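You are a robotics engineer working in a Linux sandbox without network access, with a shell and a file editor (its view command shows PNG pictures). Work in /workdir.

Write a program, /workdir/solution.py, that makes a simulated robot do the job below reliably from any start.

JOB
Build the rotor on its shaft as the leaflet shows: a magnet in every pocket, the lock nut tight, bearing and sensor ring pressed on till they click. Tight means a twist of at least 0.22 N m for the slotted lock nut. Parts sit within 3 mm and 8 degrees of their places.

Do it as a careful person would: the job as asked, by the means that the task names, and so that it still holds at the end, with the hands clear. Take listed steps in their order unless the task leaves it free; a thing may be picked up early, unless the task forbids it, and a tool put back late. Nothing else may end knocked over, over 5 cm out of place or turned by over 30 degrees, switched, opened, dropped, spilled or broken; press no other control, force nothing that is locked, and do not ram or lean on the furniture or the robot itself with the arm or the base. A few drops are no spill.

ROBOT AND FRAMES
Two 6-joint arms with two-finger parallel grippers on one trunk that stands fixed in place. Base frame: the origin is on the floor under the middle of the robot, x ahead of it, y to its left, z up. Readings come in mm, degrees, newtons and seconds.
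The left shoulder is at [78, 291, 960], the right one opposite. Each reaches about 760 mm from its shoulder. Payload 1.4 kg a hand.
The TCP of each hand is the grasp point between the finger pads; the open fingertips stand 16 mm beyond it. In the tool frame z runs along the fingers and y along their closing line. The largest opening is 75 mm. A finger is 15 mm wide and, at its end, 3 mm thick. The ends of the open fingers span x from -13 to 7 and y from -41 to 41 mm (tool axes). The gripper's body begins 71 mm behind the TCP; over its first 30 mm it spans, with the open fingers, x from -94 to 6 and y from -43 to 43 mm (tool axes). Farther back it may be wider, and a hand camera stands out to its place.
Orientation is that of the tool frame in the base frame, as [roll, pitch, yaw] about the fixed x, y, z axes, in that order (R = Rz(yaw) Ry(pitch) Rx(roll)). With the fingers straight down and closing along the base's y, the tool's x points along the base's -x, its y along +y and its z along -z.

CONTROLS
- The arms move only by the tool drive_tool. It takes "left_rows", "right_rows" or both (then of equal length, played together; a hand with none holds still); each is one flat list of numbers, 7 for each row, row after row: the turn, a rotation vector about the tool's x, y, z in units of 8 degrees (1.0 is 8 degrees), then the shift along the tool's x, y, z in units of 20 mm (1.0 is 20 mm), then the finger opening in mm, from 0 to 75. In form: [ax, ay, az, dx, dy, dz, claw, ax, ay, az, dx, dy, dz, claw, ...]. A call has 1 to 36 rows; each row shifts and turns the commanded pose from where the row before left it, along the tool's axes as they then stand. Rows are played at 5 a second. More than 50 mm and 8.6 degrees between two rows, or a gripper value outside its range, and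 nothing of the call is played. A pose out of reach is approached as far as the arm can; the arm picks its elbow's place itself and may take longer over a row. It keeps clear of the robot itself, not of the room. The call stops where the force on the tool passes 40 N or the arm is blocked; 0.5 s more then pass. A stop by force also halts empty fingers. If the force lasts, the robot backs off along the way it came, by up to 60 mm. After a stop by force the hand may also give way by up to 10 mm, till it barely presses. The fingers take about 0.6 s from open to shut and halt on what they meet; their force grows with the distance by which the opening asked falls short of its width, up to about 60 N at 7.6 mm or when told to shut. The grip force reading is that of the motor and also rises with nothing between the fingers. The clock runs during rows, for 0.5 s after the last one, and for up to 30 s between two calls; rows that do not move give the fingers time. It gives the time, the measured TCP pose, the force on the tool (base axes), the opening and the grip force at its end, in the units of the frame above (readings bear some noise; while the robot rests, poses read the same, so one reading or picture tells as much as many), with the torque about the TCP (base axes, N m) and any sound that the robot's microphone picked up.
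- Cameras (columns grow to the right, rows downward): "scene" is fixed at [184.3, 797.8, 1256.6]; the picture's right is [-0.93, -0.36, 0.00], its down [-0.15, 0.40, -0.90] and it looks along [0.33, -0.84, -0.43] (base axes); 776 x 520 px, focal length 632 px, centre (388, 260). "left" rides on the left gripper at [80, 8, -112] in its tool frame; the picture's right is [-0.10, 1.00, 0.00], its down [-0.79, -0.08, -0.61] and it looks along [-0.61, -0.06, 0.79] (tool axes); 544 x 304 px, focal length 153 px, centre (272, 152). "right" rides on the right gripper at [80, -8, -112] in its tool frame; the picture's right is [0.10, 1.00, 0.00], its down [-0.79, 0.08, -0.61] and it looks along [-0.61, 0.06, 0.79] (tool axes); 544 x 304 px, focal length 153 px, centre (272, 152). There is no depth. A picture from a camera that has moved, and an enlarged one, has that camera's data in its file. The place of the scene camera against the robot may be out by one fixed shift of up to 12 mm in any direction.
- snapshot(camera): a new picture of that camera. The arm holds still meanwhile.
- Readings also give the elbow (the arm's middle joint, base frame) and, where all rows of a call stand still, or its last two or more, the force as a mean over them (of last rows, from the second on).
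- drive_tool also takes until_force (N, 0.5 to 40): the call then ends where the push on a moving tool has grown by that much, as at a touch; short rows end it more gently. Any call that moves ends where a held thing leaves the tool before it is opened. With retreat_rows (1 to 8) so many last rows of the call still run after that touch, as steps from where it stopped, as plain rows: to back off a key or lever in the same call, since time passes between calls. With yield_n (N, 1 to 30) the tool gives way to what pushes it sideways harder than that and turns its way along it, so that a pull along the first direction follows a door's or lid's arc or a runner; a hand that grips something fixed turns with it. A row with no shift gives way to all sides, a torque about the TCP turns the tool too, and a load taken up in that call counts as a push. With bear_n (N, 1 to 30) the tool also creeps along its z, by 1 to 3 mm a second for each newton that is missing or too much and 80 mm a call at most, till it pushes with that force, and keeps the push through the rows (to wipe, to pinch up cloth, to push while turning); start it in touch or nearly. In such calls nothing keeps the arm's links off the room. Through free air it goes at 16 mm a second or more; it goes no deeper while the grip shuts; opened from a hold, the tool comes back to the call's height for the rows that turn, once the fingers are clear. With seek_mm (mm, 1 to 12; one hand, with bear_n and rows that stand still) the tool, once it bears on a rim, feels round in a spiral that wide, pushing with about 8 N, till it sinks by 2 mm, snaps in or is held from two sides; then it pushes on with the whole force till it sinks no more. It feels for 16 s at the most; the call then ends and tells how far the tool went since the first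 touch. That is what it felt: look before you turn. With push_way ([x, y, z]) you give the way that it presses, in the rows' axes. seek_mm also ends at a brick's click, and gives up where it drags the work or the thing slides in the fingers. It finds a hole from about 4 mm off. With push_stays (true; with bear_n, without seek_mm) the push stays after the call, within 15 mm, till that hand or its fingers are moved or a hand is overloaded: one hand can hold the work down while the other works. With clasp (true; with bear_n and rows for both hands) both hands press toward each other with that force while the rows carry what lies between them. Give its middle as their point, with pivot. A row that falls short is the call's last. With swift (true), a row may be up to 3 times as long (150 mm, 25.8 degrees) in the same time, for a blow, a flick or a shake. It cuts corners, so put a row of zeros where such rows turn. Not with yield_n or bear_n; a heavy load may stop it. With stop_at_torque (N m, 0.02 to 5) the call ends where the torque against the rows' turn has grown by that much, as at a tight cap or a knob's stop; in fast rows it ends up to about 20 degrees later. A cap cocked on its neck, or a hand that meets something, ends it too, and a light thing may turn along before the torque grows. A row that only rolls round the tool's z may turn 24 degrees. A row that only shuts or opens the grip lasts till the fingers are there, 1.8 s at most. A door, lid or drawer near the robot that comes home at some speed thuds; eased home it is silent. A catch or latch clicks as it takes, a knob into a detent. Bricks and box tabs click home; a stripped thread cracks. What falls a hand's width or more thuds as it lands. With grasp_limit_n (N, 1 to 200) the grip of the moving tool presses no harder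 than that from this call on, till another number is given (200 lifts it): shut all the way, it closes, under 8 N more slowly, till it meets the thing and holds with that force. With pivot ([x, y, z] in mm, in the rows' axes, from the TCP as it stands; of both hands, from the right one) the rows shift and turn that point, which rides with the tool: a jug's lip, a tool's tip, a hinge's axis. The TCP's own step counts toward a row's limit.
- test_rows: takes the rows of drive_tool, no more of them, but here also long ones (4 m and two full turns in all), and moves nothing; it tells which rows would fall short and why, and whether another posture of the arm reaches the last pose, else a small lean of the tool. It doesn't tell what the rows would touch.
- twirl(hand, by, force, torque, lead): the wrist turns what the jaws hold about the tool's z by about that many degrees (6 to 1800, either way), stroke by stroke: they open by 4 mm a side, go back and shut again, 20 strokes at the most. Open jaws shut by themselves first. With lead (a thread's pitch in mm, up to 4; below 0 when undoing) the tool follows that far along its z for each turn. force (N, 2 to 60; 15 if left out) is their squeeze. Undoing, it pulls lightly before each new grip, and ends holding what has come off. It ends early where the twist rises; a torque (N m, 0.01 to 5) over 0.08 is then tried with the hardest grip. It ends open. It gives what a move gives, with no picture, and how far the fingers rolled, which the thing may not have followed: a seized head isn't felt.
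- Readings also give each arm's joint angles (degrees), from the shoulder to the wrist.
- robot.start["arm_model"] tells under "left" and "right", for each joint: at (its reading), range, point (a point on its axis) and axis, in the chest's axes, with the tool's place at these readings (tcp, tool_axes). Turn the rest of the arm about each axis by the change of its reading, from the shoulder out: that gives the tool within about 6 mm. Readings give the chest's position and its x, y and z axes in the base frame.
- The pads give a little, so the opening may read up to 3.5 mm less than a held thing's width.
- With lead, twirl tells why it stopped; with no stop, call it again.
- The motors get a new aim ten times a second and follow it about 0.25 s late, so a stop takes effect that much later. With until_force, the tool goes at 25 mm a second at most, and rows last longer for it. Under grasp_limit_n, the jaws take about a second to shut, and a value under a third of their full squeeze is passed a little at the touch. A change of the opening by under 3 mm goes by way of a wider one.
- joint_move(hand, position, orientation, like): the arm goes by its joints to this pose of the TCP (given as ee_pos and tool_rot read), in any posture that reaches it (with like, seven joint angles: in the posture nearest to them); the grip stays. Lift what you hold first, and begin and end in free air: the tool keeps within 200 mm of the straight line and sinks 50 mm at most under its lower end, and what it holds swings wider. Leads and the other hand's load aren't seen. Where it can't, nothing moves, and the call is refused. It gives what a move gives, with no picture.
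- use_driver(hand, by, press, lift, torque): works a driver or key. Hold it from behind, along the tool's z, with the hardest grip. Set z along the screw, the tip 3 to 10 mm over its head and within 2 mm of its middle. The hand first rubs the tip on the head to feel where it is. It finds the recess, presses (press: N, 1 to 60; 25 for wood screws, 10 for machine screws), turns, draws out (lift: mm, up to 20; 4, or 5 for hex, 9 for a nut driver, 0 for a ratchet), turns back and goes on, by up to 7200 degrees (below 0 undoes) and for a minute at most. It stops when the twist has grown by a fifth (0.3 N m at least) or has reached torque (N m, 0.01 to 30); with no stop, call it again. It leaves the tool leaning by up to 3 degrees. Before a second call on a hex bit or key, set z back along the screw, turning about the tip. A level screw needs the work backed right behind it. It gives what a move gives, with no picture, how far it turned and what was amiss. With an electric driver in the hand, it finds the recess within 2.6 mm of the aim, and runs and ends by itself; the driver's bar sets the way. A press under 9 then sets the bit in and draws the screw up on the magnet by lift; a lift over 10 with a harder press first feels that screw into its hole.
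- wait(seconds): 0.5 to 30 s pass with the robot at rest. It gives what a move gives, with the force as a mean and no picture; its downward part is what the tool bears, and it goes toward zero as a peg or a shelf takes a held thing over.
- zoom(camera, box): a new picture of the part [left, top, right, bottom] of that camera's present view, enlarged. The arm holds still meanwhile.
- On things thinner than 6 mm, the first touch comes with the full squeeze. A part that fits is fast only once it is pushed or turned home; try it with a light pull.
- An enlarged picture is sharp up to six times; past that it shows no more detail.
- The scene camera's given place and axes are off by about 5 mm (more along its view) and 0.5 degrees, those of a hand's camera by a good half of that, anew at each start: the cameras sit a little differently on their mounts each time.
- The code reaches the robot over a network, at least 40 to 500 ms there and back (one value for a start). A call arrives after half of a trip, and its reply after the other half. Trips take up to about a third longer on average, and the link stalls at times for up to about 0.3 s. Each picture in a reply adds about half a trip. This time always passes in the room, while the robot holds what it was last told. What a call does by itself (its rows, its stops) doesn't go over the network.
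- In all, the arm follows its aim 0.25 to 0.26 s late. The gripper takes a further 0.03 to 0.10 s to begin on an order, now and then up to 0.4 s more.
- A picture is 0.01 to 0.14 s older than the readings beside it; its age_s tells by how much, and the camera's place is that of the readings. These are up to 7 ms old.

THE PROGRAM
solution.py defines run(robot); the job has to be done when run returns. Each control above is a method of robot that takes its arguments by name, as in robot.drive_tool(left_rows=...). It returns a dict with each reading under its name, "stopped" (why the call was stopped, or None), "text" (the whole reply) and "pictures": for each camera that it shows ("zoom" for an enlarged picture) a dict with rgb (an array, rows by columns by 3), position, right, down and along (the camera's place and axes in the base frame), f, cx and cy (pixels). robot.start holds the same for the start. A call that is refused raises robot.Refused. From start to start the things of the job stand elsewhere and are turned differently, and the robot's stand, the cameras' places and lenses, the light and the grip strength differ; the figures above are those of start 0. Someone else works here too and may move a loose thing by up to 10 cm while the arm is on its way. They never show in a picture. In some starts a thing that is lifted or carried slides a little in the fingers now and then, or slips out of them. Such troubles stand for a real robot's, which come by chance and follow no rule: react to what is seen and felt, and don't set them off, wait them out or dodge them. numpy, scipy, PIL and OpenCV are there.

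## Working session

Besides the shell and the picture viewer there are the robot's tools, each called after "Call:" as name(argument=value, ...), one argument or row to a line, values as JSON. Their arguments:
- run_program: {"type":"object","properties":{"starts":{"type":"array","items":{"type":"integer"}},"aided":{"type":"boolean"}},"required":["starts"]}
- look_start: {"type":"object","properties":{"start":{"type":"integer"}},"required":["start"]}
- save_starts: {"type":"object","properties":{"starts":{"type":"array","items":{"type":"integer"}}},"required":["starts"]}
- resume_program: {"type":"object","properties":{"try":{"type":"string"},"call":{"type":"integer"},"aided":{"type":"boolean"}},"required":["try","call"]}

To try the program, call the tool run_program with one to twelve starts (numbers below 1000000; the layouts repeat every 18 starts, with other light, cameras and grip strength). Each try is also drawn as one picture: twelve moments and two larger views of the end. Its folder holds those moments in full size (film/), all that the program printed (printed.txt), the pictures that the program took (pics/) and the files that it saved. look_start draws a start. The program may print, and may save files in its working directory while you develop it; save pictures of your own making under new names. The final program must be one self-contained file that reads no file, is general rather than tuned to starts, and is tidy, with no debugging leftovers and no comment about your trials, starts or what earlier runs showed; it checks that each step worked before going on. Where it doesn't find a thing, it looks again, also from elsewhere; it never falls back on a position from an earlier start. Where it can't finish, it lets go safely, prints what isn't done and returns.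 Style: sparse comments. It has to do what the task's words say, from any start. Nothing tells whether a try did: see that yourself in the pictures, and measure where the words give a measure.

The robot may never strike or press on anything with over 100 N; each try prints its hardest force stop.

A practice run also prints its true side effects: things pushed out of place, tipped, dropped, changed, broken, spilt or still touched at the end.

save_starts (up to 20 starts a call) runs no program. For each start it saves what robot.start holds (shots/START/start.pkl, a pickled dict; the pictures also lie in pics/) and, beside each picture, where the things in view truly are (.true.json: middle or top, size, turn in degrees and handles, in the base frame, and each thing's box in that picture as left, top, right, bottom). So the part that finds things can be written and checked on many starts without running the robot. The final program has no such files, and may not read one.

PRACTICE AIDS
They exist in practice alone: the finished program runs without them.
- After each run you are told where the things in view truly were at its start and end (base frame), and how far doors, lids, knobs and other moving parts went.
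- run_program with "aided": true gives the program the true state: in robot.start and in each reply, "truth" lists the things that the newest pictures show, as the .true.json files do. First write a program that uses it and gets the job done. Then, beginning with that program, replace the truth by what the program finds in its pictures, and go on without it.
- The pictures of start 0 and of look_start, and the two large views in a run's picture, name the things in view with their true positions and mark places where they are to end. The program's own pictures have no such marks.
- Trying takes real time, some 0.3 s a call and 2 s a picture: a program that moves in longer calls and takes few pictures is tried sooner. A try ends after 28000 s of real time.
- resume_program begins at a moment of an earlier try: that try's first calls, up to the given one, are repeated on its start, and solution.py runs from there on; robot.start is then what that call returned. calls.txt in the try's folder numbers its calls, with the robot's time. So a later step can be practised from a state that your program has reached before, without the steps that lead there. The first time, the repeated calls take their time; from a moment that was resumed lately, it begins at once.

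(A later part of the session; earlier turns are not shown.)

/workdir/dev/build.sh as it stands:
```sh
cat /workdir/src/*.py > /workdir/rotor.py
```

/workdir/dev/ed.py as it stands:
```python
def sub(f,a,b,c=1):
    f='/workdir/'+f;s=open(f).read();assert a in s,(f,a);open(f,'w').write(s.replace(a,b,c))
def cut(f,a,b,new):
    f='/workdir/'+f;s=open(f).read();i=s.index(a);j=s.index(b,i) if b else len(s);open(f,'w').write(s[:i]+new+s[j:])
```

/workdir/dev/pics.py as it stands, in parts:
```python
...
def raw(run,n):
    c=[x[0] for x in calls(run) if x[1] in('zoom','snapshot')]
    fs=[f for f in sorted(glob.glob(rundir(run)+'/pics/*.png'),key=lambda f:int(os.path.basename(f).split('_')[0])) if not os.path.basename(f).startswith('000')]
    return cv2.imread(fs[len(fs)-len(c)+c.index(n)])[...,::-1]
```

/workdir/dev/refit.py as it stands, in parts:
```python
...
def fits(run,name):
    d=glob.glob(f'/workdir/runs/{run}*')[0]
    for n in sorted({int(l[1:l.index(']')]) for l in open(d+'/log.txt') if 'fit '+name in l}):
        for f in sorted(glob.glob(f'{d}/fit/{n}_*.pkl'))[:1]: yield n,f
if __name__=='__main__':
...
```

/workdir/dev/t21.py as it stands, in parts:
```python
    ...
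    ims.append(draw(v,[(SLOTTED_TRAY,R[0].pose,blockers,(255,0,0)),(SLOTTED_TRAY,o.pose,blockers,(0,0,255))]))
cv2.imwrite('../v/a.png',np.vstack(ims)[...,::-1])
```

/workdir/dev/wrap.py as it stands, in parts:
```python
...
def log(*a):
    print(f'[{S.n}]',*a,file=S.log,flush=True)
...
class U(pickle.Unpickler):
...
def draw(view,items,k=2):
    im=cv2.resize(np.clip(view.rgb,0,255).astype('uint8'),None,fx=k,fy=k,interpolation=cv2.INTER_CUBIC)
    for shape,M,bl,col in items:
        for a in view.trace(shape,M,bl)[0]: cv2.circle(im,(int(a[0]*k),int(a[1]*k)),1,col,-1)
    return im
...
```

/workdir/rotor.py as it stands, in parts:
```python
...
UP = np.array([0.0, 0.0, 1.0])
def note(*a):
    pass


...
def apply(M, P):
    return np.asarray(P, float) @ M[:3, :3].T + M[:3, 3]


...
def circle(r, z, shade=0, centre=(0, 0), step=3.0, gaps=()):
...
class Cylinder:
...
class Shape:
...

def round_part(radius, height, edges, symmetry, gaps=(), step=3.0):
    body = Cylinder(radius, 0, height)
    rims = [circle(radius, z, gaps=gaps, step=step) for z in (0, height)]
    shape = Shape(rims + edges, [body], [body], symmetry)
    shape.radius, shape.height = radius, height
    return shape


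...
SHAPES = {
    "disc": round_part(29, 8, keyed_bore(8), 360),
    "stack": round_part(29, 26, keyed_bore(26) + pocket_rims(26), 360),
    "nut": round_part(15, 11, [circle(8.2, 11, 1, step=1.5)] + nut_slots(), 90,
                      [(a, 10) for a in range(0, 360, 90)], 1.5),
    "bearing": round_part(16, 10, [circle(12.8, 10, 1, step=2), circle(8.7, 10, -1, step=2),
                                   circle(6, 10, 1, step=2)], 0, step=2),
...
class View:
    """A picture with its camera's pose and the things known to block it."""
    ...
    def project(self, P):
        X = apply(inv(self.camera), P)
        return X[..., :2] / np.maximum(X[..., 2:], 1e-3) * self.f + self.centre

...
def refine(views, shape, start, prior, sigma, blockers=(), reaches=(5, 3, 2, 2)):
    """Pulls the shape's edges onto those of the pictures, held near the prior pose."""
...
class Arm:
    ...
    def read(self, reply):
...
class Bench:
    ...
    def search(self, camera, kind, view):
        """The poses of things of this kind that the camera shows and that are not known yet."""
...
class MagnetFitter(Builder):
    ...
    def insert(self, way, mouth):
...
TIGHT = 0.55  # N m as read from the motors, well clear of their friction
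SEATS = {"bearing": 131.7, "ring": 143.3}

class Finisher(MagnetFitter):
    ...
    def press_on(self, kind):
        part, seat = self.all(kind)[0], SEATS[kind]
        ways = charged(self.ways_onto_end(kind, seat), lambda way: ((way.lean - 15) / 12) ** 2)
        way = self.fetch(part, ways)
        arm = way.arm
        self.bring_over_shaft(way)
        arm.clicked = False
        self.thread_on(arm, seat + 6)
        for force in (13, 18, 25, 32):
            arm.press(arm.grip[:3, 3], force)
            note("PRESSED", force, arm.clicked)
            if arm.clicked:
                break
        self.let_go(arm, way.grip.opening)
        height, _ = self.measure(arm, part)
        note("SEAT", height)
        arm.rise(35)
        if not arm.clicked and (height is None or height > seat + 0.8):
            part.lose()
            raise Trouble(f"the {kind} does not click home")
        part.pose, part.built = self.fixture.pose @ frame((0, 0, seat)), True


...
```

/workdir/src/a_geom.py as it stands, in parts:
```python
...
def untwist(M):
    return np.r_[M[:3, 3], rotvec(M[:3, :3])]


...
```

View /workdir/v/a.png

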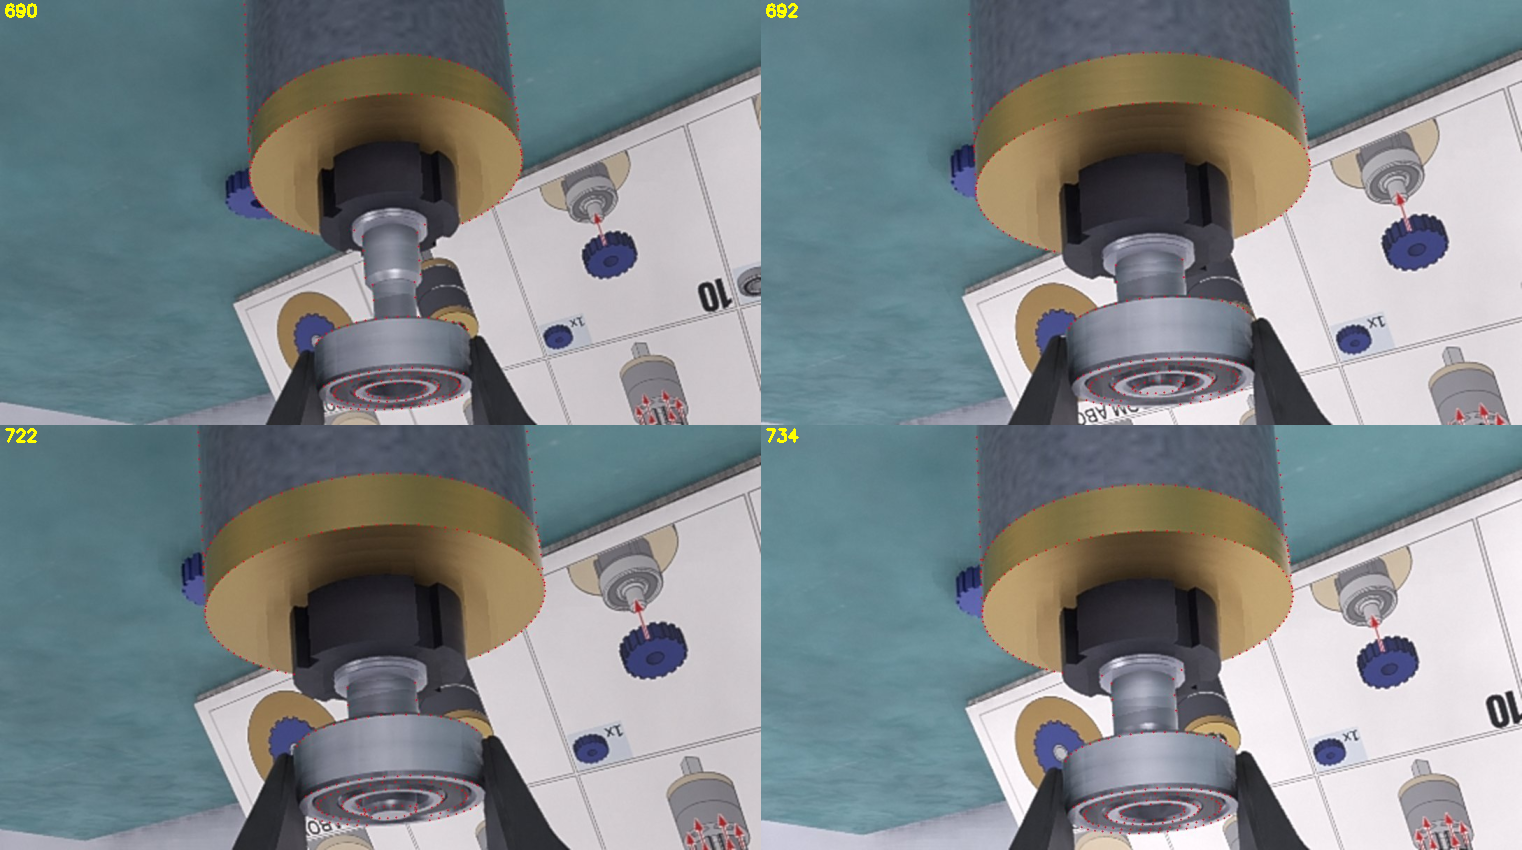

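```bash
cd /workdir && cat > dev/t22.py <<'E'
import sys,re,glob,numpy as np
np.set_printoptions(precision=1,suppress=True)
def nums(l): return np.array([float(x) for x in re.findall(r'-?\d+\.\d*(?:e-?\d+)?',l[l.rindex('['):])])
for f in sorted(sum((glob.glob(f'/workdir/runs/{r}*/log.txt') for r in sys.argv[2:]),[])):
    o=[];held=False
    for l in list(open(f))+['STEP']:
        if 'STEP' in l:
            if held and ats: o.append('L%s n%d sc%.2f shift%s at%s'%(lean,len(ats),np.mean(sc),sh[:3],ats[-1][:2]))
            held=False;on=sys.argv[1] in l;ats=[]
        elif 'PLAN' in l: lean=l.split()[5]
        elif '] width' in l and on: held=True;sh=np.zeros(6);sc=[];ats=[]
        elif held and 'fit '+sys.argv[1].split()[-1] in l and 'SEAT' not in l: last=nums(l);sc.append(float(l.split()[3]));sh0=sh.copy();sh=sh+last*(sc[-1]>.5)*(not ats or ats[-1][2]>{'bearing':137.7,'ring':149.3,'nut':126}.get(sys.argv[1].split()[-1]))
        elif held and '] at' in l: ats.append(nums(l))
    print(f.split('/')[3],' | '.join(o))
E
for k in bearing ring "lock nut"; do python3 dev/t22.py "$k" 044 045; done
```

```text
044_start38 L20 n3 sc0.62 shift[ 0.4 -0.2  0.8] at[ 0.2 -0.2]
044_start41 
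044_start44 L20 n5 sc0.64 shift[-0.5 -0.  -1.8] at[-0.2 -0.1]
044_start48 
045_start55 L20 n3 sc0.62 shift[ 1.4 -0.   0.1] at[1.3 0.5]
045_start58 L40 n24 sc0.56 shift[ 6.6  1.1 -0.7] at[5.  0.9] | L25 n3 sc0.61 shift[ 2.4  0.3 -0.6] at[2.5 0.4]
045_start59 L35 n5 sc0.57 shift[ 0.5  0.4 -0.3] at[1.4 0.6]
045_start60 L30 n4 sc0.53 shift[ 2.1 -0.2  0.1] at[2.1 0.1]
045_start61 L35 n6 sc0.58 shift[3.5 3.3 0.6] at[2.7 2.3]
045_start63 L15 n4 sc0.59 shift[ 1.4 -0.8 -0.8] at[ 1.2 -0.9]
045_start64 L35 n6 sc0.56 shift[ 3.7 -0.9  0.3] at[ 3.7 -0.7]
045_start66 L30 n3 sc0.51 shift[ 3.9 -2.8  0.3] at[ 2.6 -1.6]
044_start38 L20 n3 scnan shift[0. 0. 0.] at[ 0.2 -0.2] | L25 n7 sc0.64 shift[-0.1  0.   0.2] at[-0.1  0.1]
044_start41 
044_start44 L20 n5 scnan shift[0. 0. 0.] at[-0.2 -0.1] | L30 n6 sc0.63 shift[ 2.1 -1.3  1.1] at[ 0.2 -0.1]
044_start48 
045_start55 L20 n3 scnan shift[0. 0. 0.] at[1.3 0.5] | L20 n4 sc0.62 shift[-0.7  0.   0.9] at[ 0.1 -0.1]
045_start58 L40 n24 scnan shift[0. 0. 0.] at[5.  0.9] | L25 n3 scnan shift[0. 0. 0.] at[2.5 0.4] | L25 n5 sc0.65 shift[ 0.2 -0.2  0.3] at[ 0.4 -0.6]
045_start59 L35 n5 scnan shift[0. 0. 0.] at[1.4 0.6] | L35 n6 sc0.70 shift[ 1.  -0.5  1. ] at[ 0.4 -0.2]
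045_start60 L30 n4 scnan shift[0. 0. 0.] at[2.1 0.1] | L30 n3 sc0.63 shift[ 0.7 -1.2  1.4] at[ 0.2 -0.8]
045_start61 L35 n6 scnan shift[0. 0. 0.] at[2.7 2.3] | L30 n5 sc0.65 shift[ 0.8 -0.3  0. ] at[ 0.6 -0.2]
045_start63 L15 n4 scnan shift[0. 0. 0.] at[ 1.2 -0.9] | L30 n7 sc0.68 shift[1.1 0.  0.5] at[ 0.3 -0.1]
045_start64 L35 n6 scnan shift[0. 0. 0.] at[ 3.7 -0.7] | L35 n5 sc0.68 shift[0.9 1.3 0.2] at[0.2 0.3]
045_start66 L30 n3 scnan shift[0. 0. 0.] at[ 2.6 -1.6] | L30 n6 sc0.59 shift[ 0.6 -0.7  0.1] at[ 0.3 -0.2]
044_start38 L35 n3 sc0.78 shift[1.2 0.1 1. ] at[ 0.2 -0. ]
044_start41 
044_start44 L30 n3 sc0.75 shift[ 1.1 -0.2  1.6] at[0.8 0.1]
044_start48 L25 n1 sc0.75 shift[-0.2 -0.5  0.2] at[8.1 6.1] | L25 n1 sc0.73 shift[-0.2 -0.7  0.5] at[3.2 5.2] | L25 n1 sc0.74 shift[-0.3 -1.1  1.7] at[6.2 4.9] | L25 n5 sc0.71 shift[-0.2 -0.5  0.1] at[ 0.1 -0.3]
045_start55 L25 n5 sc0.68 shift[ 0.7 -0.1 -0.1] at[0.6 0.1]
045_start58 L25 n3 sc0.69 shift[ 0.  -0.1 -0.6] at[ 0.4 -0.5]
045_start59 L40 n4 sc0.79 shift[ 1.2 -1.4  1.2] at[ 0.3 -0.7]
045_start60 L35 n3 sc0.81 shift[ 0.6 -0.3  0.5] at[ 0.8 -0.2]
045_start61 L30 n4 sc0.77 shift[ 0.8 -0.6  0.3] at[ 0.7 -0.5]
045_start63 L30 n3 sc0.73 shift[ 1.1  1.  -0.2] at[0.3 0.4]
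045_start64 L30 n4 sc0.76 shift[ 2.  -0.7  1.3] at[0.4 0.1]
045_start66 L30 n4 sc0.71 shift[-0.2 -0.3 -0.3] at[-0.4 -1.1]
numpy/_core/fromnumeric.py:3860: RuntimeWarning: Mean of empty slice.
  return _methods._mean(a, axis=axis, dtype=dtype,
numpy/_core/_methods.py:144: RuntimeWarning: invalid value encountered in scalar divide
  ret = ret.dtype.type(ret / rcount)
```

```bash
cd /workdir && ls runs/045_start58/pics | tail -3; ls runs/045_start58/pics | wc -l; cat dev/sh.py; cat dev/rep.py | head -20
```

```text
875_zoom.png
879_zoom.json
879_zoom.png
508
import sys,glob,cv2,numpy as np,os
sys.path.insert(0,'/workdir/dev')
import base,pics
# usage: sh.py run cols scale n1 n2 ...  (fit overlay if there, else raw picture; prefix r for raw)
run,cols,scale=sys.argv[1],int(sys.argv[2]),float(sys.argv[3]);ims=[]
if os.path.exists('/workdir/v/a.png'):os.remove('/workdir/v/a.png')
d=glob.glob(f'/workdir/runs/{run}*')[0]
for n in sys.argv[4:]:
    f=f'{d}/fit/{n}.jpg'
    if os.path.exists(f): im=cv2.imread(f)[...,::-1]
    else: im=pics.raw(run,int(n.lstrip("r")))
    im=cv2.resize(im,(int(1088*scale),int(1088*scale*im.shape[0]/im.shape[1])),interpolation=cv2.INTER_AREA if im.shape[1]>1088*scale else cv2.INTER_CUBIC)
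    cv2.putText(im,n,(4,16),0,.55,(255,255,0),2);ims.append(im)
base.sheet(ims,cols,'a')
"""replays recorded tidy() calls to extract the inputs of find_magnet"""
from wrap import *
import rotor as R,pics,re
from rotor import *
class End(Exception): pass
class Replay:
    Refused=End
    def __init__(s,run): s.run=run;s.calls={c[0]:c for c in pickle.load(open(f'/workdir/runs/{run}/calls.pkl','rb'))};s.start=None
    def __getattr__(s,name):
        if name.startswith('_'): raise AttributeError(name)
        def call(**k):
            S.n+=1;n,nm,kk,e,t=s.calls[S.n]
            if nm!=name: raise End(f'{n} {nm} {name}')
            e=dict(e)
            if 'pictures' in e: e['pictures']={c:dict(p,rgb=pics.raw(s.run,n)) for c,p in e['pictures'].items()}
            return e
        return call
class P2(P):
    def persistent_id(s,o): return 'robot' if isinstance(o,Replay) else P.persistent_id(s,o)
if __name__=='__main__':
```

```bash
cd /workdir/dev && cat pics.py; cat > t23.py <<'E'
from wrap import *
from rotor import *
import pics
def load(run,f):
    lens,cam,vb,shape,prior,sigma,span,variants,blockers,keep,fit=U(open(f,'rb')).load()
    v=View(dict(lens,rgb=pics.raw(run,int(os.path.basename(f).split('_')[0]))),cam);v.blockers=vb
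    return v,shape,prior,sigma,span,variants,blockers,keep,fit
C=[]
for d in sorted(glob.glob('/workdir/runs/045*')):
    run=os.path.basename(d);L=list(open(d+'/log.txt'));i=[k for k,l in enumerate(L) if 'STEP bearing' in l][-1]
    ns=[int(l[1:l.index(']')]) for l in L[i:] if 'fit bearing' in l][:3]
    for n in ns[1:3]:
        for f in sorted(glob.glob(f'{d}/fit/{n}_*.pkl')):
            c=load(run,f)
            if c[1] is SHAPES['bearing']: C.append(c);break
if __name__=='__main__':
  ims=[]
  for c in C[:8]:
    v=c[0];im=draw(v,[(c[1],c[-1].pose,c[6],(255,0,0))],4);u=(v.project(apply(c[-1].pose,UP*5))*4).astype(int)
    im=np.pad(im,((400,400),(400,400),(0,0)))[u[1]+400-260:u[1]+400+260,u[0]+400-380:u[0]+400+380];ims.append(cv2.resize(im,None,fx=.66,fy=.66))
  cv2.imwrite('../v/a.png',np.vstack([np.hstack(ims[i:i+3]) for i in (0,3)])[...,::-1])
E
python3 t23.py
```

```text
import glob,pickle,os,cv2,numpy as np
def rundir(run): return glob.glob(f'/workdir/runs/{run}*')[0]
def calls(run): return pickle.load(open(rundir(run)+'/calls.pkl','rb'))
def raw(run,n):
    c=[x[0] for x in calls(run) if x[1] in('zoom','snapshot')]
    fs=[f for f in sorted(glob.glob(rundir(run)+'/pics/*.png'),key=lambda f:int(os.path.basename(f).split('_')[0])) if not os.path.basename(f).startswith('000')]
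    return cv2.imread(fs[len(fs)-len(c)+c.index(n)])[...,::-1]
```

View /workdir/v/a.png

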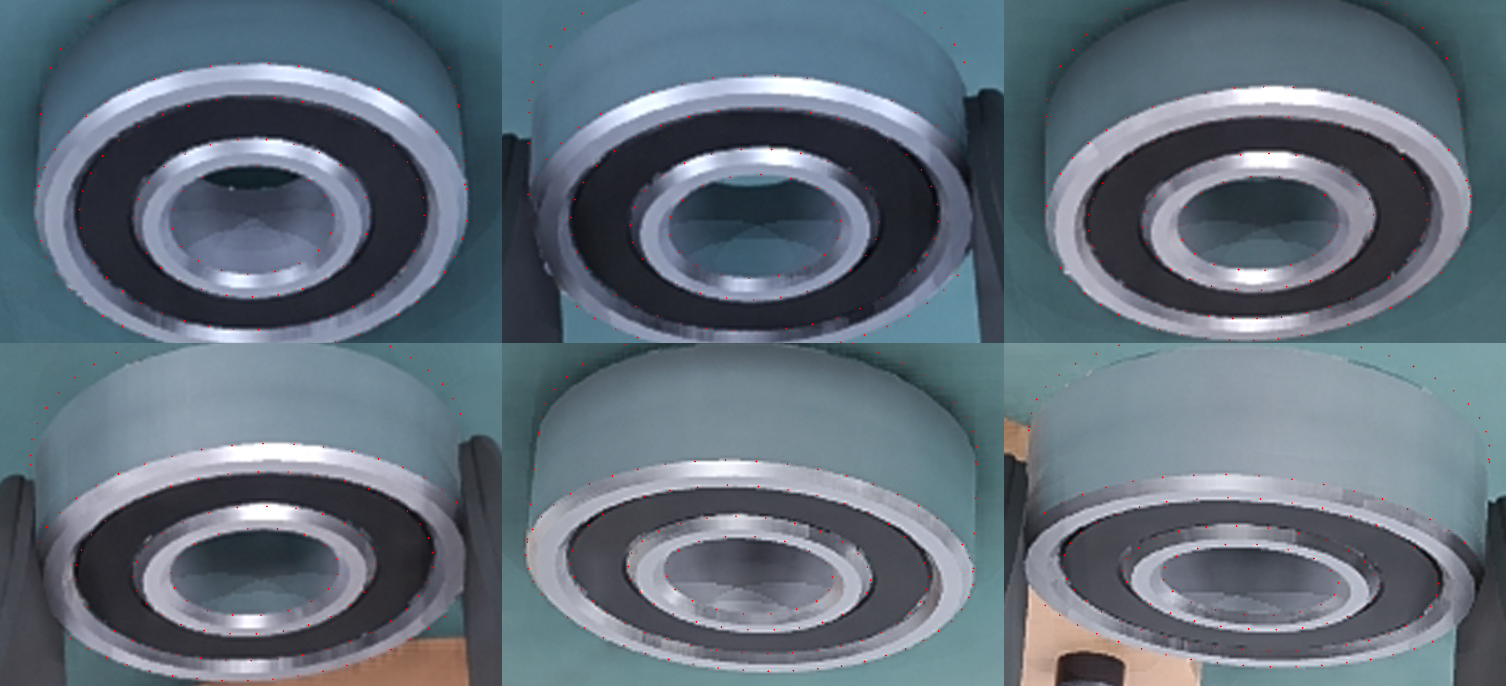

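```bash
cd /workdir/dev && cat > t24.py <<'E'
from t23 import *
def model(p):
    zt,zb,ro,zo,ri,zi,rb,zbore=p
    body=Cylinder(16,zb,zt);s=Shape([circle(16,zt,step=2),circle(16,zb,step=2),circle(ro,zo,1,step=2),circle(ri,zi,-1,step=2),circle(rb,zbore,1,step=2)],[Cylinder(16,zb,min(zt,zo,zi,zbore))],[body],0);s.height=10;s.radius=16;return s
def fits(p):
    s=model(p);return [refine([c[0]],s,c[-1].pose,c[2],c[3],c[6],(7,5,3,2,2)) for c in C]
def sc(p): return np.mean([f.score for f in fits(p)])
p=np.array([9.3,.7,12.8,9.3,8.7,9.3,6,9.3]);best=sc(p);print(sc([10,0,12.8,10,8.7,10,6,10]),best)
for d in(.3,.3,.15,.15,.1):
    for i in range(8):
        for s in(d,-d):
            q=p.copy();q[i]+=s;v=sc(q)
            if v>best: best,p=v,q;break
print(best,p)
for c,f in zip(C,fits(p)): print('%.2f %.2f'%(c[-1].score,f.score),untwist(inv(c[2])@c[-1].pose)[:3],untwist(inv(c[2])@f.pose)[:3])
E
python3 t24.py
```

```text
0.5924613150537092 0.6755099786939416
0.7119258172847208 [ 9.3   0.7  12.95  9.3   8.85  9.3   6.    9.3 ]
0.66 0.77 [ 0.28 -0.47 -0.14] [ 0.37 -0.47  0.45]
0.57 0.73 [-0.92  0.2   1.79] [0.58 0.05 1.39]
0.71 0.84 [ 0.33 -1.32  0.58] [ 0.29 -1.32  1.28]
0.63 0.78 [-1.06 -0.16  1.12] [ 0.22 -0.01  1.04]
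0.69 0.76 [ 0.4   0.24 -0.26] [0.2  0.1  0.51]
0.53 0.57 [-0.25 -0.12 -0.05] [-0.33 -0.19  0.65]
0.69 0.82 [ 1.09 -0.17  0.62] [ 0.74 -0.11  1.46]
0.57 0.69 [-0.96  0.15  1.32] [0.17 0.04 1.5 ]
0.66 0.69 [-0.54 -0.23 -0.52] [-0.69 -0.4   0.23]
0.46 0.57 [2.29 2.13 1.08] [-0.05  0.04  2.6 ]
0.62 0.75 [ 0.61 -0.7  -0.46] [ 0.77 -0.8   0.03]
0.55 0.75 [-0.68  0.09  1.07] [ 0.37 -0.36  0.81]
0.66 0.74 [ 1.9  -0.77  0.55] [ 1.38 -0.65  1.44]
0.44 0.56 [ 2.97 -0.7   0.56] [-0.44  0.22  2.23]
0.62 0.73 [ 0.63 -0.64  0.2 ] [ 0.2  -0.36  1.15]
0.46 0.64 [ 2.77 -1.95  0.99] [ 1.33 -0.78  2.49]
```

```bash
cd /workdir && python3 - <<'E'
import sys;sys.path.insert(0,'dev')
from ed import *
sub('src/b_shapes.py','''def round_part(radius, height, edges, symmetry, gaps=(), step=3.0):
    body = Cylinder(radius, 0, height)
    rims = [circle(radius, z, gaps=gaps, step=step) for z in (0, height)]''','''def round_part(radius, height, edges, symmetry, gaps=(), step=3.0, chamfer=0.0):
    body = Cylinder(radius, chamfer, height - chamfer)
    rims = [circle(radius, z, gaps=gaps, step=step) for z in (body.z0, body.z1)]''')
cut('src/b_shapes.py','    "bearing": round_part','    "ring"','''    "bearing": round_part(16, 10, [circle(r, 9.3, shade, step=2) for r, shade in ((12.95, 1), (8.85, -1), (6, 1))], 0,
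                          step=2, chamfer=0.7),
''')
sub('src/j_nut.py','"bearing": 131.7','"bearing": 132.0')
sub('src/j_nut.py','((way.lean - 15) / 12) ** 2','((way.lean - 15) / 10) ** 2')
E
cat > dev/final.py <<'E'
"""rotor.py without the note() hook -> solution.py"""
import ast,re
src=open('/workdir/rotor.py').read();lines=src.split('\n');kill=set()
for n in ast.walk(ast.parse(src)):
    if isinstance(n,ast.Expr) and isinstance(n.value,ast.Call) and getattr(n.value.func,'id','')=='note': kill|=set(range(n.lineno,n.end_lineno+1))
    if isinstance(n,ast.FunctionDef) and n.name=='note': kill|=set(range(n.lineno,n.end_lineno+3))
out='\n'.join(l for i,l in enumerate(lines,1) if i not in kill).rstrip()+'\n'
ast.parse(out);assert not re.search(r'\bnote\(',out)
open('/workdir/solution.py','w').write(out);print(len(out.split('\n')),'lines')
E
sh dev/build.sh; cp dev/full.py solution.py; python3 -c "import solution"
```

```text
(no output)
```

Call:
run_program(
  starts=[0,65,67,68,69,70,71,72],
  aided=true,
)

```text
start 0: the program ran to its end; ended at 1005 s after 552 calls; force stops 0; side effects: none; picture: runs/046_start0/film.png
truly, at the start (base frame, mm): balance disc middle [587.0, 90.0, 744.0], turned -92.0 degrees; lamination stack middle [512.0, 292.0, 753.0], turned 83.0 degrees; magnet blank middle [313.0, 284.0, 756.0], turned -18.0 degrees; magnet blank middle [299.0, 238.0, 756.0], turned -18.0 degrees; magnet blank middle [284.0, 192.0, 756.0], turned -18.0 degrees; magnet blank middle [359.0, 269.0, 756.0], turned -18.0 degrees; magnet blank middle [344.0, 224.0, 756.0], turned -18.0 degrees; magnet blank middle [330.0, 178.0, 756.0], turned -18.0 degrees; lamination stack middle [427.0, -228.0, 753.0], turned -92.0 degrees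; magnet blank middle [412.0, -28.0, 756.0], turned 7.0 degrees; magnet blank middle [418.0, -75.0, 756.0], turned 7.0 degrees; magnet blank middle [424.0, -123.0, 756.0], turned 7.0 degrees; magnet blank middle [460.0, -22.0, 756.0], turned 7.0 degrees; magnet blank middle [465.0, -69.0, 756.0], turned 7.0 degrees; magnet blank middle [471.0, -117.0, 756.0], turned 7.0 degrees; balance disc middle [301.0, -160.0, 744.0], turned 87.0 degrees
truly, at the end (base frame, mm): balance disc middle [480.0, 100.0, 795.0], turned -89.0 degrees; lamination stack middle [480.0, 100.0, 838.0], turned -91.0 degrees; magnet blank middle [468.0, 82.0, 813.0], turned -121.0 degrees; magnet blank middle [470.0, 119.0, 813.0], turned -61.0 degrees; magnet blank middle [491.0, 119.0, 813.0], turned 59.0 degrees; magnet blank middle [458.0, 101.0, 813.0], turned -2.0 degrees; magnet blank middle [490.0, 81.0, 839.0], turned -61.0 degrees; magnet blank middle [502.0, 99.0, 839.0], turned -1.0 degrees; lamination stack middle [480.0, 100.0, 812.0], turned -91.0 degrees; magnet blank middle [502.0, 99.0, 813.0], turned -1.0 degrees; magnet blank middle [469.0, 82.0, 839.0], turned 58.0 degrees; magnet blank middle [470.0, 119.0, 839.0], turned 118.0 degrees; magnet blank middle [490.0, 81.0, 813.0], turned -61.0 degrees; magnet blank middle [459.0, 100.0, 839.0], turned -2.0 degrees; magnet blank middle [491.0, 118.0, 839.0], turned 58.0 degrees; balance disc middle [480.0, 100.0, 855.0], turned -90.0 degrees
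Stopped: a nut lies where no hand can take it
['lock nut', 'tightening the nut'] 10 troubles
calls 552 real 873 in calls 652

start 65: the program ran to its end; ended at 1328 s after 749 calls; force stops 0; side effects: none; picture: runs/046_start65/film.png
truly, at the start (base frame, mm): balance disc middle [393.0, 431.0, 744.0], turned 40.0 degrees; lamination stack middle [385.0, 83.0, 753.0], turned -45.0 degrees; magnet blank middle [432.0, 310.0, 756.0], turned -32.0 degrees; magnet blank middle [407.0, 270.0, 756.0], turned -32.0 degrees; magnet blank middle [382.0, 229.0, 756.0], turned -32.0 degrees; magnet blank middle [473.0, 285.0, 756.0], turned -32.0 degrees; magnet blank middle [448.0, 244.0, 756.0], turned -32.0 degrees; magnet blank middle [423.0, 204.0, 756.0], turned -32.0 degrees; lamination stack middle [518.0, -38.0, 753.0], turned -32.0 degrees; magnet blank middle [372.0, -71.0, 756.0], turned -4.0 degrees; magnet blank middle [369.0, -118.0, 756.0], turned -4.0 degrees; magnet blank middle [366.0, -166.0, 756.0], turned -4.0 degrees; magnet blank middle [420.0, -74.0, 756.0], turned -4.0 degrees; magnet blank middle [417.0, -122.0, 756.0], turned -4.0 degrees; magnet blank middle [413.0, -170.0, 756.0], turned -4.0 degrees; balance disc middle [499.0, -308.0, 744.0], turned 35.0 degrees
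truly, at the end (base frame, mm): balance disc middle [480.0, 100.0, 795.0], turned -91.0 degrees; lamination stack middle [480.0, 100.0, 812.0], turned -91.0 degrees; magnet blank middle [490.0, 81.0, 813.0], turned -61.0 degrees; magnet blank middle [501.0, 100.0, 813.0], turned -1.0 degrees; magnet blank middle [501.0, 100.0, 839.0], turned -1.0 degrees; magnet blank middle [491.0, 81.0, 839.0], turned -61.0 degrees; magnet blank middle [458.0, 101.0, 813.0], turned -1.0 degrees; magnet blank middle [469.0, 119.0, 813.0], turned -61.0 degrees; lamination stack middle [480.0, 100.0, 838.0], turned -91.0 degrees; balance disc middle [480.0, 100.0, 855.0], turned -91.0 degrees; slotted lock nut middle [480.0, 100.0, 864.0], turned 27.0 degrees; rotor bearing middle [480.0, 100.0, 877.0], turned 4.0 degrees; sensor ring middle [480.0, 100.0, 889.0], turned -129.0 degrees; magnet holder middle [392.0, -119.0, 746.0], turned -94.0 degrees; rotor shaft middle [480.0, 100.0, 824.0], turned -91.0 degrees; magnet holder middle [426.0, 257.0, 746.0], turned -121.0 degrees
[] 1 troubles
calls 749 real 1232 in calls 1057

start 67: the program ran to its end; ended at 1322 s after 776 calls; force stops 0; side effects: none; picture: runs/046_start67/film.png
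truly, at the start (base frame, mm): balance disc middle [357.0, 338.0, 744.0], turned 77.0 degrees; lamination stack middle [664.0, 131.0, 753.0], turned 20.0 degrees; magnet blank middle [490.0, 253.0, 756.0], turned 29.0 degrees; magnet blank middle [513.0, 211.0, 756.0], turned 29.0 degrees; magnet blank middle [536.0, 169.0, 756.0], turned 29.0 degrees; magnet blank middle [532.0, 276.0, 756.0], turned 29.0 degrees; magnet blank middle [555.0, 234.0, 756.0], turned 29.0 degrees; magnet blank middle [578.0, 192.0, 756.0], turned 29.0 degrees; lamination stack middle [394.0, -30.0, 753.0], turned -39.0 degrees; magnet blank middle [454.0, -177.0, 756.0], turned 5.0 degrees; magnet blank middle [458.0, -225.0, 756.0], turned 5.0 degrees; magnet blank middle [462.0, -273.0, 756.0], turned 5.0 degrees; magnet blank middle [501.0, -173.0, 756.0], turned 5.0 degrees; magnet blank middle [506.0, -221.0, 756.0], turned 5.0 degrees; magnet blank middle [510.0, -268.0, 756.0], turned 5.0 degrees; balance disc middle [533.0, -396.0, 744.0], turned -6.0 degrees
truly, at the end (base frame, mm): balance disc middle [530.0, 0.0, 795.0], turned -90.0 degrees; lamination stack middle [530.0, 0.0, 838.0], turned -90.0 degrees; magnet blank middle [520.0, 18.0, 839.0], turned -60.0 degrees; magnet blank middle [541.0, 18.0, 839.0], turned 60.0 degrees; magnet blank middle [520.0, -19.0, 839.0], turned 61.0 degrees; magnet blank middle [552.0, -1.0, 839.0], turned 0.0 degrees; magnet blank middle [519.0, 18.0, 813.0], turned -60.0 degrees; magnet blank middle [541.0, -19.0, 813.0], turned -60.0 degrees; lamination stack middle [530.0, 0.0, 812.0], turned -90.0 degrees; balance disc middle [530.0, 0.0, 855.0], turned -86.0 degrees; slotted lock nut middle [530.0, 0.0, 864.0], turned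 73.0 degrees; rotor bearing middle [530.0, 0.0, 877.0], turned -34.0 degrees; sensor ring middle [530.0, 0.0, 889.0], turned -68.0 degrees; rotor shaft middle [530.0, 0.0, 824.0], turned -90.0 degrees; magnet holder middle [481.0, -222.0, 746.0], turned -85.0 degrees
[] 1 troubles
calls 776 real 1327 in calls 1170

start 68: the program ran to its end; ended at 1451 s after 771 calls; force stops 0; side effects: none; picture: runs/046_start68/film.png
truly, at the start (base frame, mm): balance disc middle [403.0, 111.0, 744.0], turned 147.0 degrees; lamination stack middle [458.0, 556.0, 753.0], turned 75.0 degrees; magnet blank middle [479.0, 401.0, 756.0], turned -21.0 degrees; magnet blank middle [462.0, 357.0, 756.0], turned -21.0 degrees; magnet blank middle [445.0, 312.0, 756.0], turned -21.0 degrees; magnet blank middle [524.0, 384.0, 756.0], turned -21.0 degrees; magnet blank middle [507.0, 340.0, 756.0], turned -21.0 degrees; magnet blank middle [490.0, 295.0, 756.0], turned -21.0 degrees; lamination stack middle [335.0, 275.0, 753.0], turned 90.0 degrees; magnet blank middle [401.0, -59.0, 756.0], turned 35.0 degrees; magnet blank middle [429.0, -98.0, 756.0], turned 35.0 degrees; magnet blank middle [456.0, -138.0, 756.0], turned 35.0 degrees; magnet blank middle [441.0, -32.0, 756.0], turned 35.0 degrees; magnet blank middle [468.0, -71.0, 756.0], turned 35.0 degrees; magnet blank middle [495.0, -110.0, 756.0], turned 35.0 degrees; balance disc middle [590.0, 1.0, 744.0], turned 123.0 degrees
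truly, at the end (base frame, mm): balance disc middle [530.0, 150.0, 795.0], turned -90.0 degrees; lamination stack middle [530.0, 150.0, 812.0], turned -89.0 degrees; magnet blank middle [541.0, 132.0, 813.0], turned -59.0 degrees; magnet blank middle [551.0, 150.0, 839.0], turned 0.0 degrees; magnet blank middle [552.0, 151.0, 813.0], turned 1.0 degrees; magnet blank middle [509.0, 151.0, 839.0], turned 0.0 degrees; magnet blank middle [509.0, 150.0, 813.0], turned 1.0 degrees; magnet blank middle [519.0, 168.0, 813.0], turned -59.0 degrees; lamination stack middle [530.0, 150.0, 838.0], turned -90.0 degrees; balance disc middle [530.0, 150.0, 855.0], turned -90.0 degrees; slotted lock nut middle [530.0, 150.0, 864.0], turned -145.0 degrees; rotor bearing middle [530.0, 150.0, 877.0], turned -57.0 degrees; sensor ring middle [530.0, 150.0, 889.0], turned -141.0 degrees; rotor shaft middle [530.0, 150.0, 824.0], turned -91.0 degrees; magnet holder middle [483.0, 346.0, 746.0], turned -111.0 degrees; magnet holder middle [448.0, -81.0, 746.0], turned -56.0 degrees
[] 1 troubles
calls 771 real 1290 in calls 1113

start 69: the program ran to its end; ended at 1303 s after 688 calls; force stops 0; side effects: none; picture: runs/046_start69/film.png
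truly, at the start (base frame, mm): balance disc middle [524.0, 172.0, 744.0], turned -15.0 degrees; lamination stack middle [366.0, 22.0, 753.0], turned 175.0 degrees; magnet blank middle [374.0, 302.0, 756.0], turned -15.0 degrees; magnet blank middle [362.0, 256.0, 756.0], turned -15.0 degrees; magnet blank middle [350.0, 209.0, 756.0], turned -15.0 degrees; magnet blank middle [408.0, 244.0, 756.0], turned -15.0 degrees; magnet blank middle [396.0, 197.0, 756.0], turned -15.0 degrees; lamination stack middle [331.0, -61.0, 753.0], turned -15.0 degrees; magnet blank middle [355.0, -135.0, 756.0], turned 1.0 degrees; magnet blank middle [356.0, -183.0, 756.0], turned 1.0 degrees; magnet blank middle [357.0, -231.0, 756.0], turned 1.0 degrees; magnet blank middle [403.0, -134.0, 756.0], turned 1.0 degrees; magnet blank middle [404.0, -182.0, 756.0], turned 1.0 degrees; magnet blank middle [405.0, -230.0, 756.0], turned 1.0 degrees; balance disc middle [489.0, -92.0, 744.0], turned -41.0 degrees; slotted lock nut middle [292.0, -133.0, 745.0], turned 38.0 degrees
truly, at the end (base frame, mm): balance disc middle [480.0, 0.0, 795.0], turned -90.0 degrees; lamination stack middle [480.0, 0.0, 838.0], turned -92.0 degrees; magnet blank middle [490.0, -19.0, 813.0], turned -60.0 degrees; magnet blank middle [502.0, 0.0, 813.0], turned 0.0 degrees; magnet blank middle [490.0, -19.0, 839.0], turned -62.0 degrees; magnet blank middle [501.0, -1.0, 839.0], turned -2.0 degrees; magnet blank middle [469.0, 18.0, 813.0], turned -60.0 degrees; magnet blank middle [470.0, 19.0, 839.0], turned -62.0 degrees; lamination stack middle [480.0, 0.0, 812.0], turned -90.0 degrees; balance disc middle [480.0, 0.0, 855.0], turned -91.0 degrees; slotted lock nut middle [480.0, 0.0, 864.0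], turned 57.0 degrees; rotor bearing middle [480.0, 0.0, 877.0], turned 15.0 degrees; sensor ring middle [480.0, 0.0, 889.0], turned 88.0 degrees; magnet holder middle [382.0, -184.0, 746.0], turned -89.0 degrees; rotor shaft middle [480.0, 0.0, 824.0], turned -91.0 degrees; magnet holder middle [387.0, 246.0, 746.0], turned -103.0 degrees
[] 0 troubles
calls 688 real 1197 in calls 1012

start 70: the program ran to its end; ended at 1503 s after 826 calls; force stops 0; side effects: none; picture: runs/046_start70/film.png
truly, at the start (base frame, mm): balance disc middle [358.0, 327.0, 744.0], turned 38.0 degrees; lamination stack middle [366.0, 23.0, 753.0], turned 127.0 degrees; magnet blank middle [519.0, 271.0, 756.0], turned 29.0 degrees; magnet blank middle [542.0, 229.0, 756.0], turned 29.0 degrees; magnet blank middle [565.0, 187.0, 756.0], turned 29.0 degrees; magnet blank middle [561.0, 294.0, 756.0], turned 29.0 degrees; magnet blank middle [584.0, 252.0, 756.0], turned 29.0 degrees; magnet blank middle [607.0, 210.0, 756.0], turned 29.0 degrees; lamination stack middle [672.0, -422.0, 753.0], turned -87.0 degrees; magnet blank middle [433.0, -119.0, 756.0], turned -7.0 degrees; magnet blank middle [428.0, -167.0, 756.0], turned -7.0 degrees; magnet blank middle [422.0, -215.0, 756.0], turned -7.0 degrees; magnet blank middle [481.0, -125.0, 756.0], turned -7.0 degrees; magnet blank middle [475.0, -173.0, 756.0], turned -7.0 degrees; magnet blank middle [470.0, -221.0, 756.0], turned -7.0 degrees; balance disc middle [613.0, 19.0, 744.0], turned -117.0 degrees
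truly, at the end (base frame, mm): balance disc middle [530.0, 0.0, 795.0], turned -89.0 degrees; lamination stack middle [530.0, 0.0, 838.0], turned -90.0 degrees; lamination stack middle [530.0, 0.0, 812.0], turned -90.0 degrees; balance disc middle [162.0, 172.0, 50.0], turned 178.0 degrees; slotted lock nut middle [558.0, -205.0, 745.0], turned -89.0 degrees; rotor bearing middle [485.0, 502.0, 745.0], turned -175.0 degrees; sensor ring middle [447.0, -310.0, 745.0], turned -145.0 degrees; magnet holder middle [452.0, -171.0, 746.0], turned -97.0 degrees; rotor shaft middle [530.0, 0.0, 824.0], turned -90.0 degrees
Stopped: a disc was not found again
['upper disc', 'lock nut'] 3 troubles
calls 826 real 1181 in calls 962

start 71: the program ran to its end; ended at 1523 s after 838 calls; force stops 0; side effects: none; picture: runs/046_start71/film.png
truly, at the start (base frame, mm): balance disc middle [655.0, 238.0, 744.0], turned 129.0 degrees; lamination stack middle [640.0, -2.0, 753.0], turned 64.0 degrees; magnet blank middle [494.0, 250.0, 756.0], turned 11.0 degrees; magnet blank middle [504.0, 202.0, 756.0], turned 11.0 degrees; magnet blank middle [513.0, 155.0, 756.0], turned 11.0 degrees; magnet blank middle [542.0, 259.0, 756.0], turned 11.0 degrees; magnet blank middle [551.0, 212.0, 756.0], turned 11.0 degrees; magnet blank middle [560.0, 164.0, 756.0], turned 11.0 degrees; lamination stack middle [405.0, -73.0, 753.0], turned 12.0 degrees; magnet blank middle [471.0, -209.0, 756.0], turned 23.0 degrees; magnet blank middle [489.0, -253.0, 756.0], turned 23.0 degrees; magnet blank middle [508.0, -297.0, 756.0], turned 23.0 degrees; magnet blank middle [515.0, -190.0, 756.0], turned 23.0 degrees; magnet blank middle [534.0, -234.0, 756.0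], turned 23.0 degrees; balance disc middle [665.0, -131.0, 744.0], turned -101.0 degrees; slotted lock nut middle [325.0, -258.0, 745.0], turned -122.0 degrees
truly, at the end (base frame, mm): balance disc middle [530.0, -50.0, 855.0], turned -89.0 degrees; lamination stack middle [530.0, -50.0, 838.0], turned -90.0 degrees; magnet blank middle [519.0, -31.0, 839.0], turned -60.0 degrees; magnet blank middle [519.0, -69.0, 839.0], turned 61.0 degrees; magnet blank middle [541.0, -31.0, 813.0], turned 61.0 degrees; magnet blank middle [519.0, -32.0, 813.0], turned -59.0 degrees; magnet blank middle [508.0, -51.0, 813.0], turned 1.0 degrees; magnet blank middle [540.0, -32.0, 839.0], turned 60.0 degrees; lamination stack middle [530.0, -50.0, 812.0], turned -89.0 degrees; balance disc middle [530.0, -50.0, 795.0], turned -89.0 degrees; slotted lock nut middle [530.0, -50.0, 864.0], turned -135.0 degrees; rotor bearing middle [530.0, -50.0, 877.0], turned -177.0 degrees; sensor ring middle [530.0, -50.0, 889.0], turned -100.0 degrees; rotor shaft middle [530.0, -50.0, 824.0], turned -90.0 degrees; magnet holder middle [509.0, -243.0, 746.0], turned -67.0 degrees
[] 2 troubles
calls 838 real 1481 in calls 1303

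start 72: the program ran to its end; ended at 1538 s after 774 calls; force stops 0; side effects: none; picture: runs/046_start72/film.png
truly, at the start (base frame, mm): balance disc middle [587.0, 90.0, 744.0], turned -92.0 degrees; lamination stack middle [512.0, 292.0, 753.0], turned 83.0 degrees; magnet blank middle [299.0, 238.0, 756.0], turned -18.0 degrees; magnet blank middle [284.0, 192.0, 756.0], turned -18.0 degrees; magnet blank middle [359.0, 269.0, 756.0], turned -18.0 degrees; magnet blank middle [344.0, 224.0, 756.0], turned -18.0 degrees; magnet blank middle [330.0, 178.0, 756.0], turned -18.0 degrees; lamination stack middle [427.0, -228.0, 753.0], turned -92.0 degrees; magnet blank middle [412.0, -28.0, 756.0], turned 7.0 degrees; magnet blank middle [418.0, -75.0, 756.0], turned 7.0 degrees; magnet blank middle [424.0, -123.0, 756.0], turned 7.0 degrees; magnet blank middle [460.0, -22.0, 756.0], turned 7.0 degrees; magnet blank middle [465.0, -69.0, 756.0], turned 7.0 degrees; magnet blank middle [471.0, -117.0, 756.0], turned 7.0 degrees; balance disc middle [301.0, -160.0, 744.0], turned 87.0 degrees; slotted lock nut middle [733.0, -74.0, 745.0], turned 62.0 degrees
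truly, at the end (base frame, mm): balance disc middle [480.0, 100.0, 795.0], turned -90.0 degrees; lamination stack middle [480.0, 100.0, 838.0], turned -92.0 degrees; magnet blank middle [491.0, 118.0, 813.0], turned 57.0 degrees; magnet blank middle [470.0, 119.0, 813.0], turned -63.0 degrees; magnet blank middle [468.0, 82.0, 813.0], turned -121.0 degrees; magnet blank middle [458.0, 101.0, 813.0], turned -3.0 degrees; magnet blank middle [490.0, 81.0, 839.0], turned -62.0 degrees; magnet blank middle [502.0, 99.0, 839.0], turned -2.0 degrees; lamination stack middle [480.0, 100.0, 812.0], turned -93.0 degrees; balance disc middle [480.0, 100.0, 855.0], turned -87.0 degrees; slotted lock nut middle [480.0, 100.0, 864.0], turned 106.0 degrees; rotor bearing middle [480.0, 100.0, 877.0], turned -141.0 degrees; sensor ring middle [480.0, 100.0, 889.0], turned 143.0 degrees; magnet holder middle [441.0, -71.0, 746.0], turned -82.0 degrees; rotor shaft middle [480.0, 100.0, 824.0], turned -91.0 degrees; magnet holder middle [323.0, 232.0, 746.0], turned -107.0 degrees
[] 1 troubles
calls 774 real 1347 in calls 1163
```

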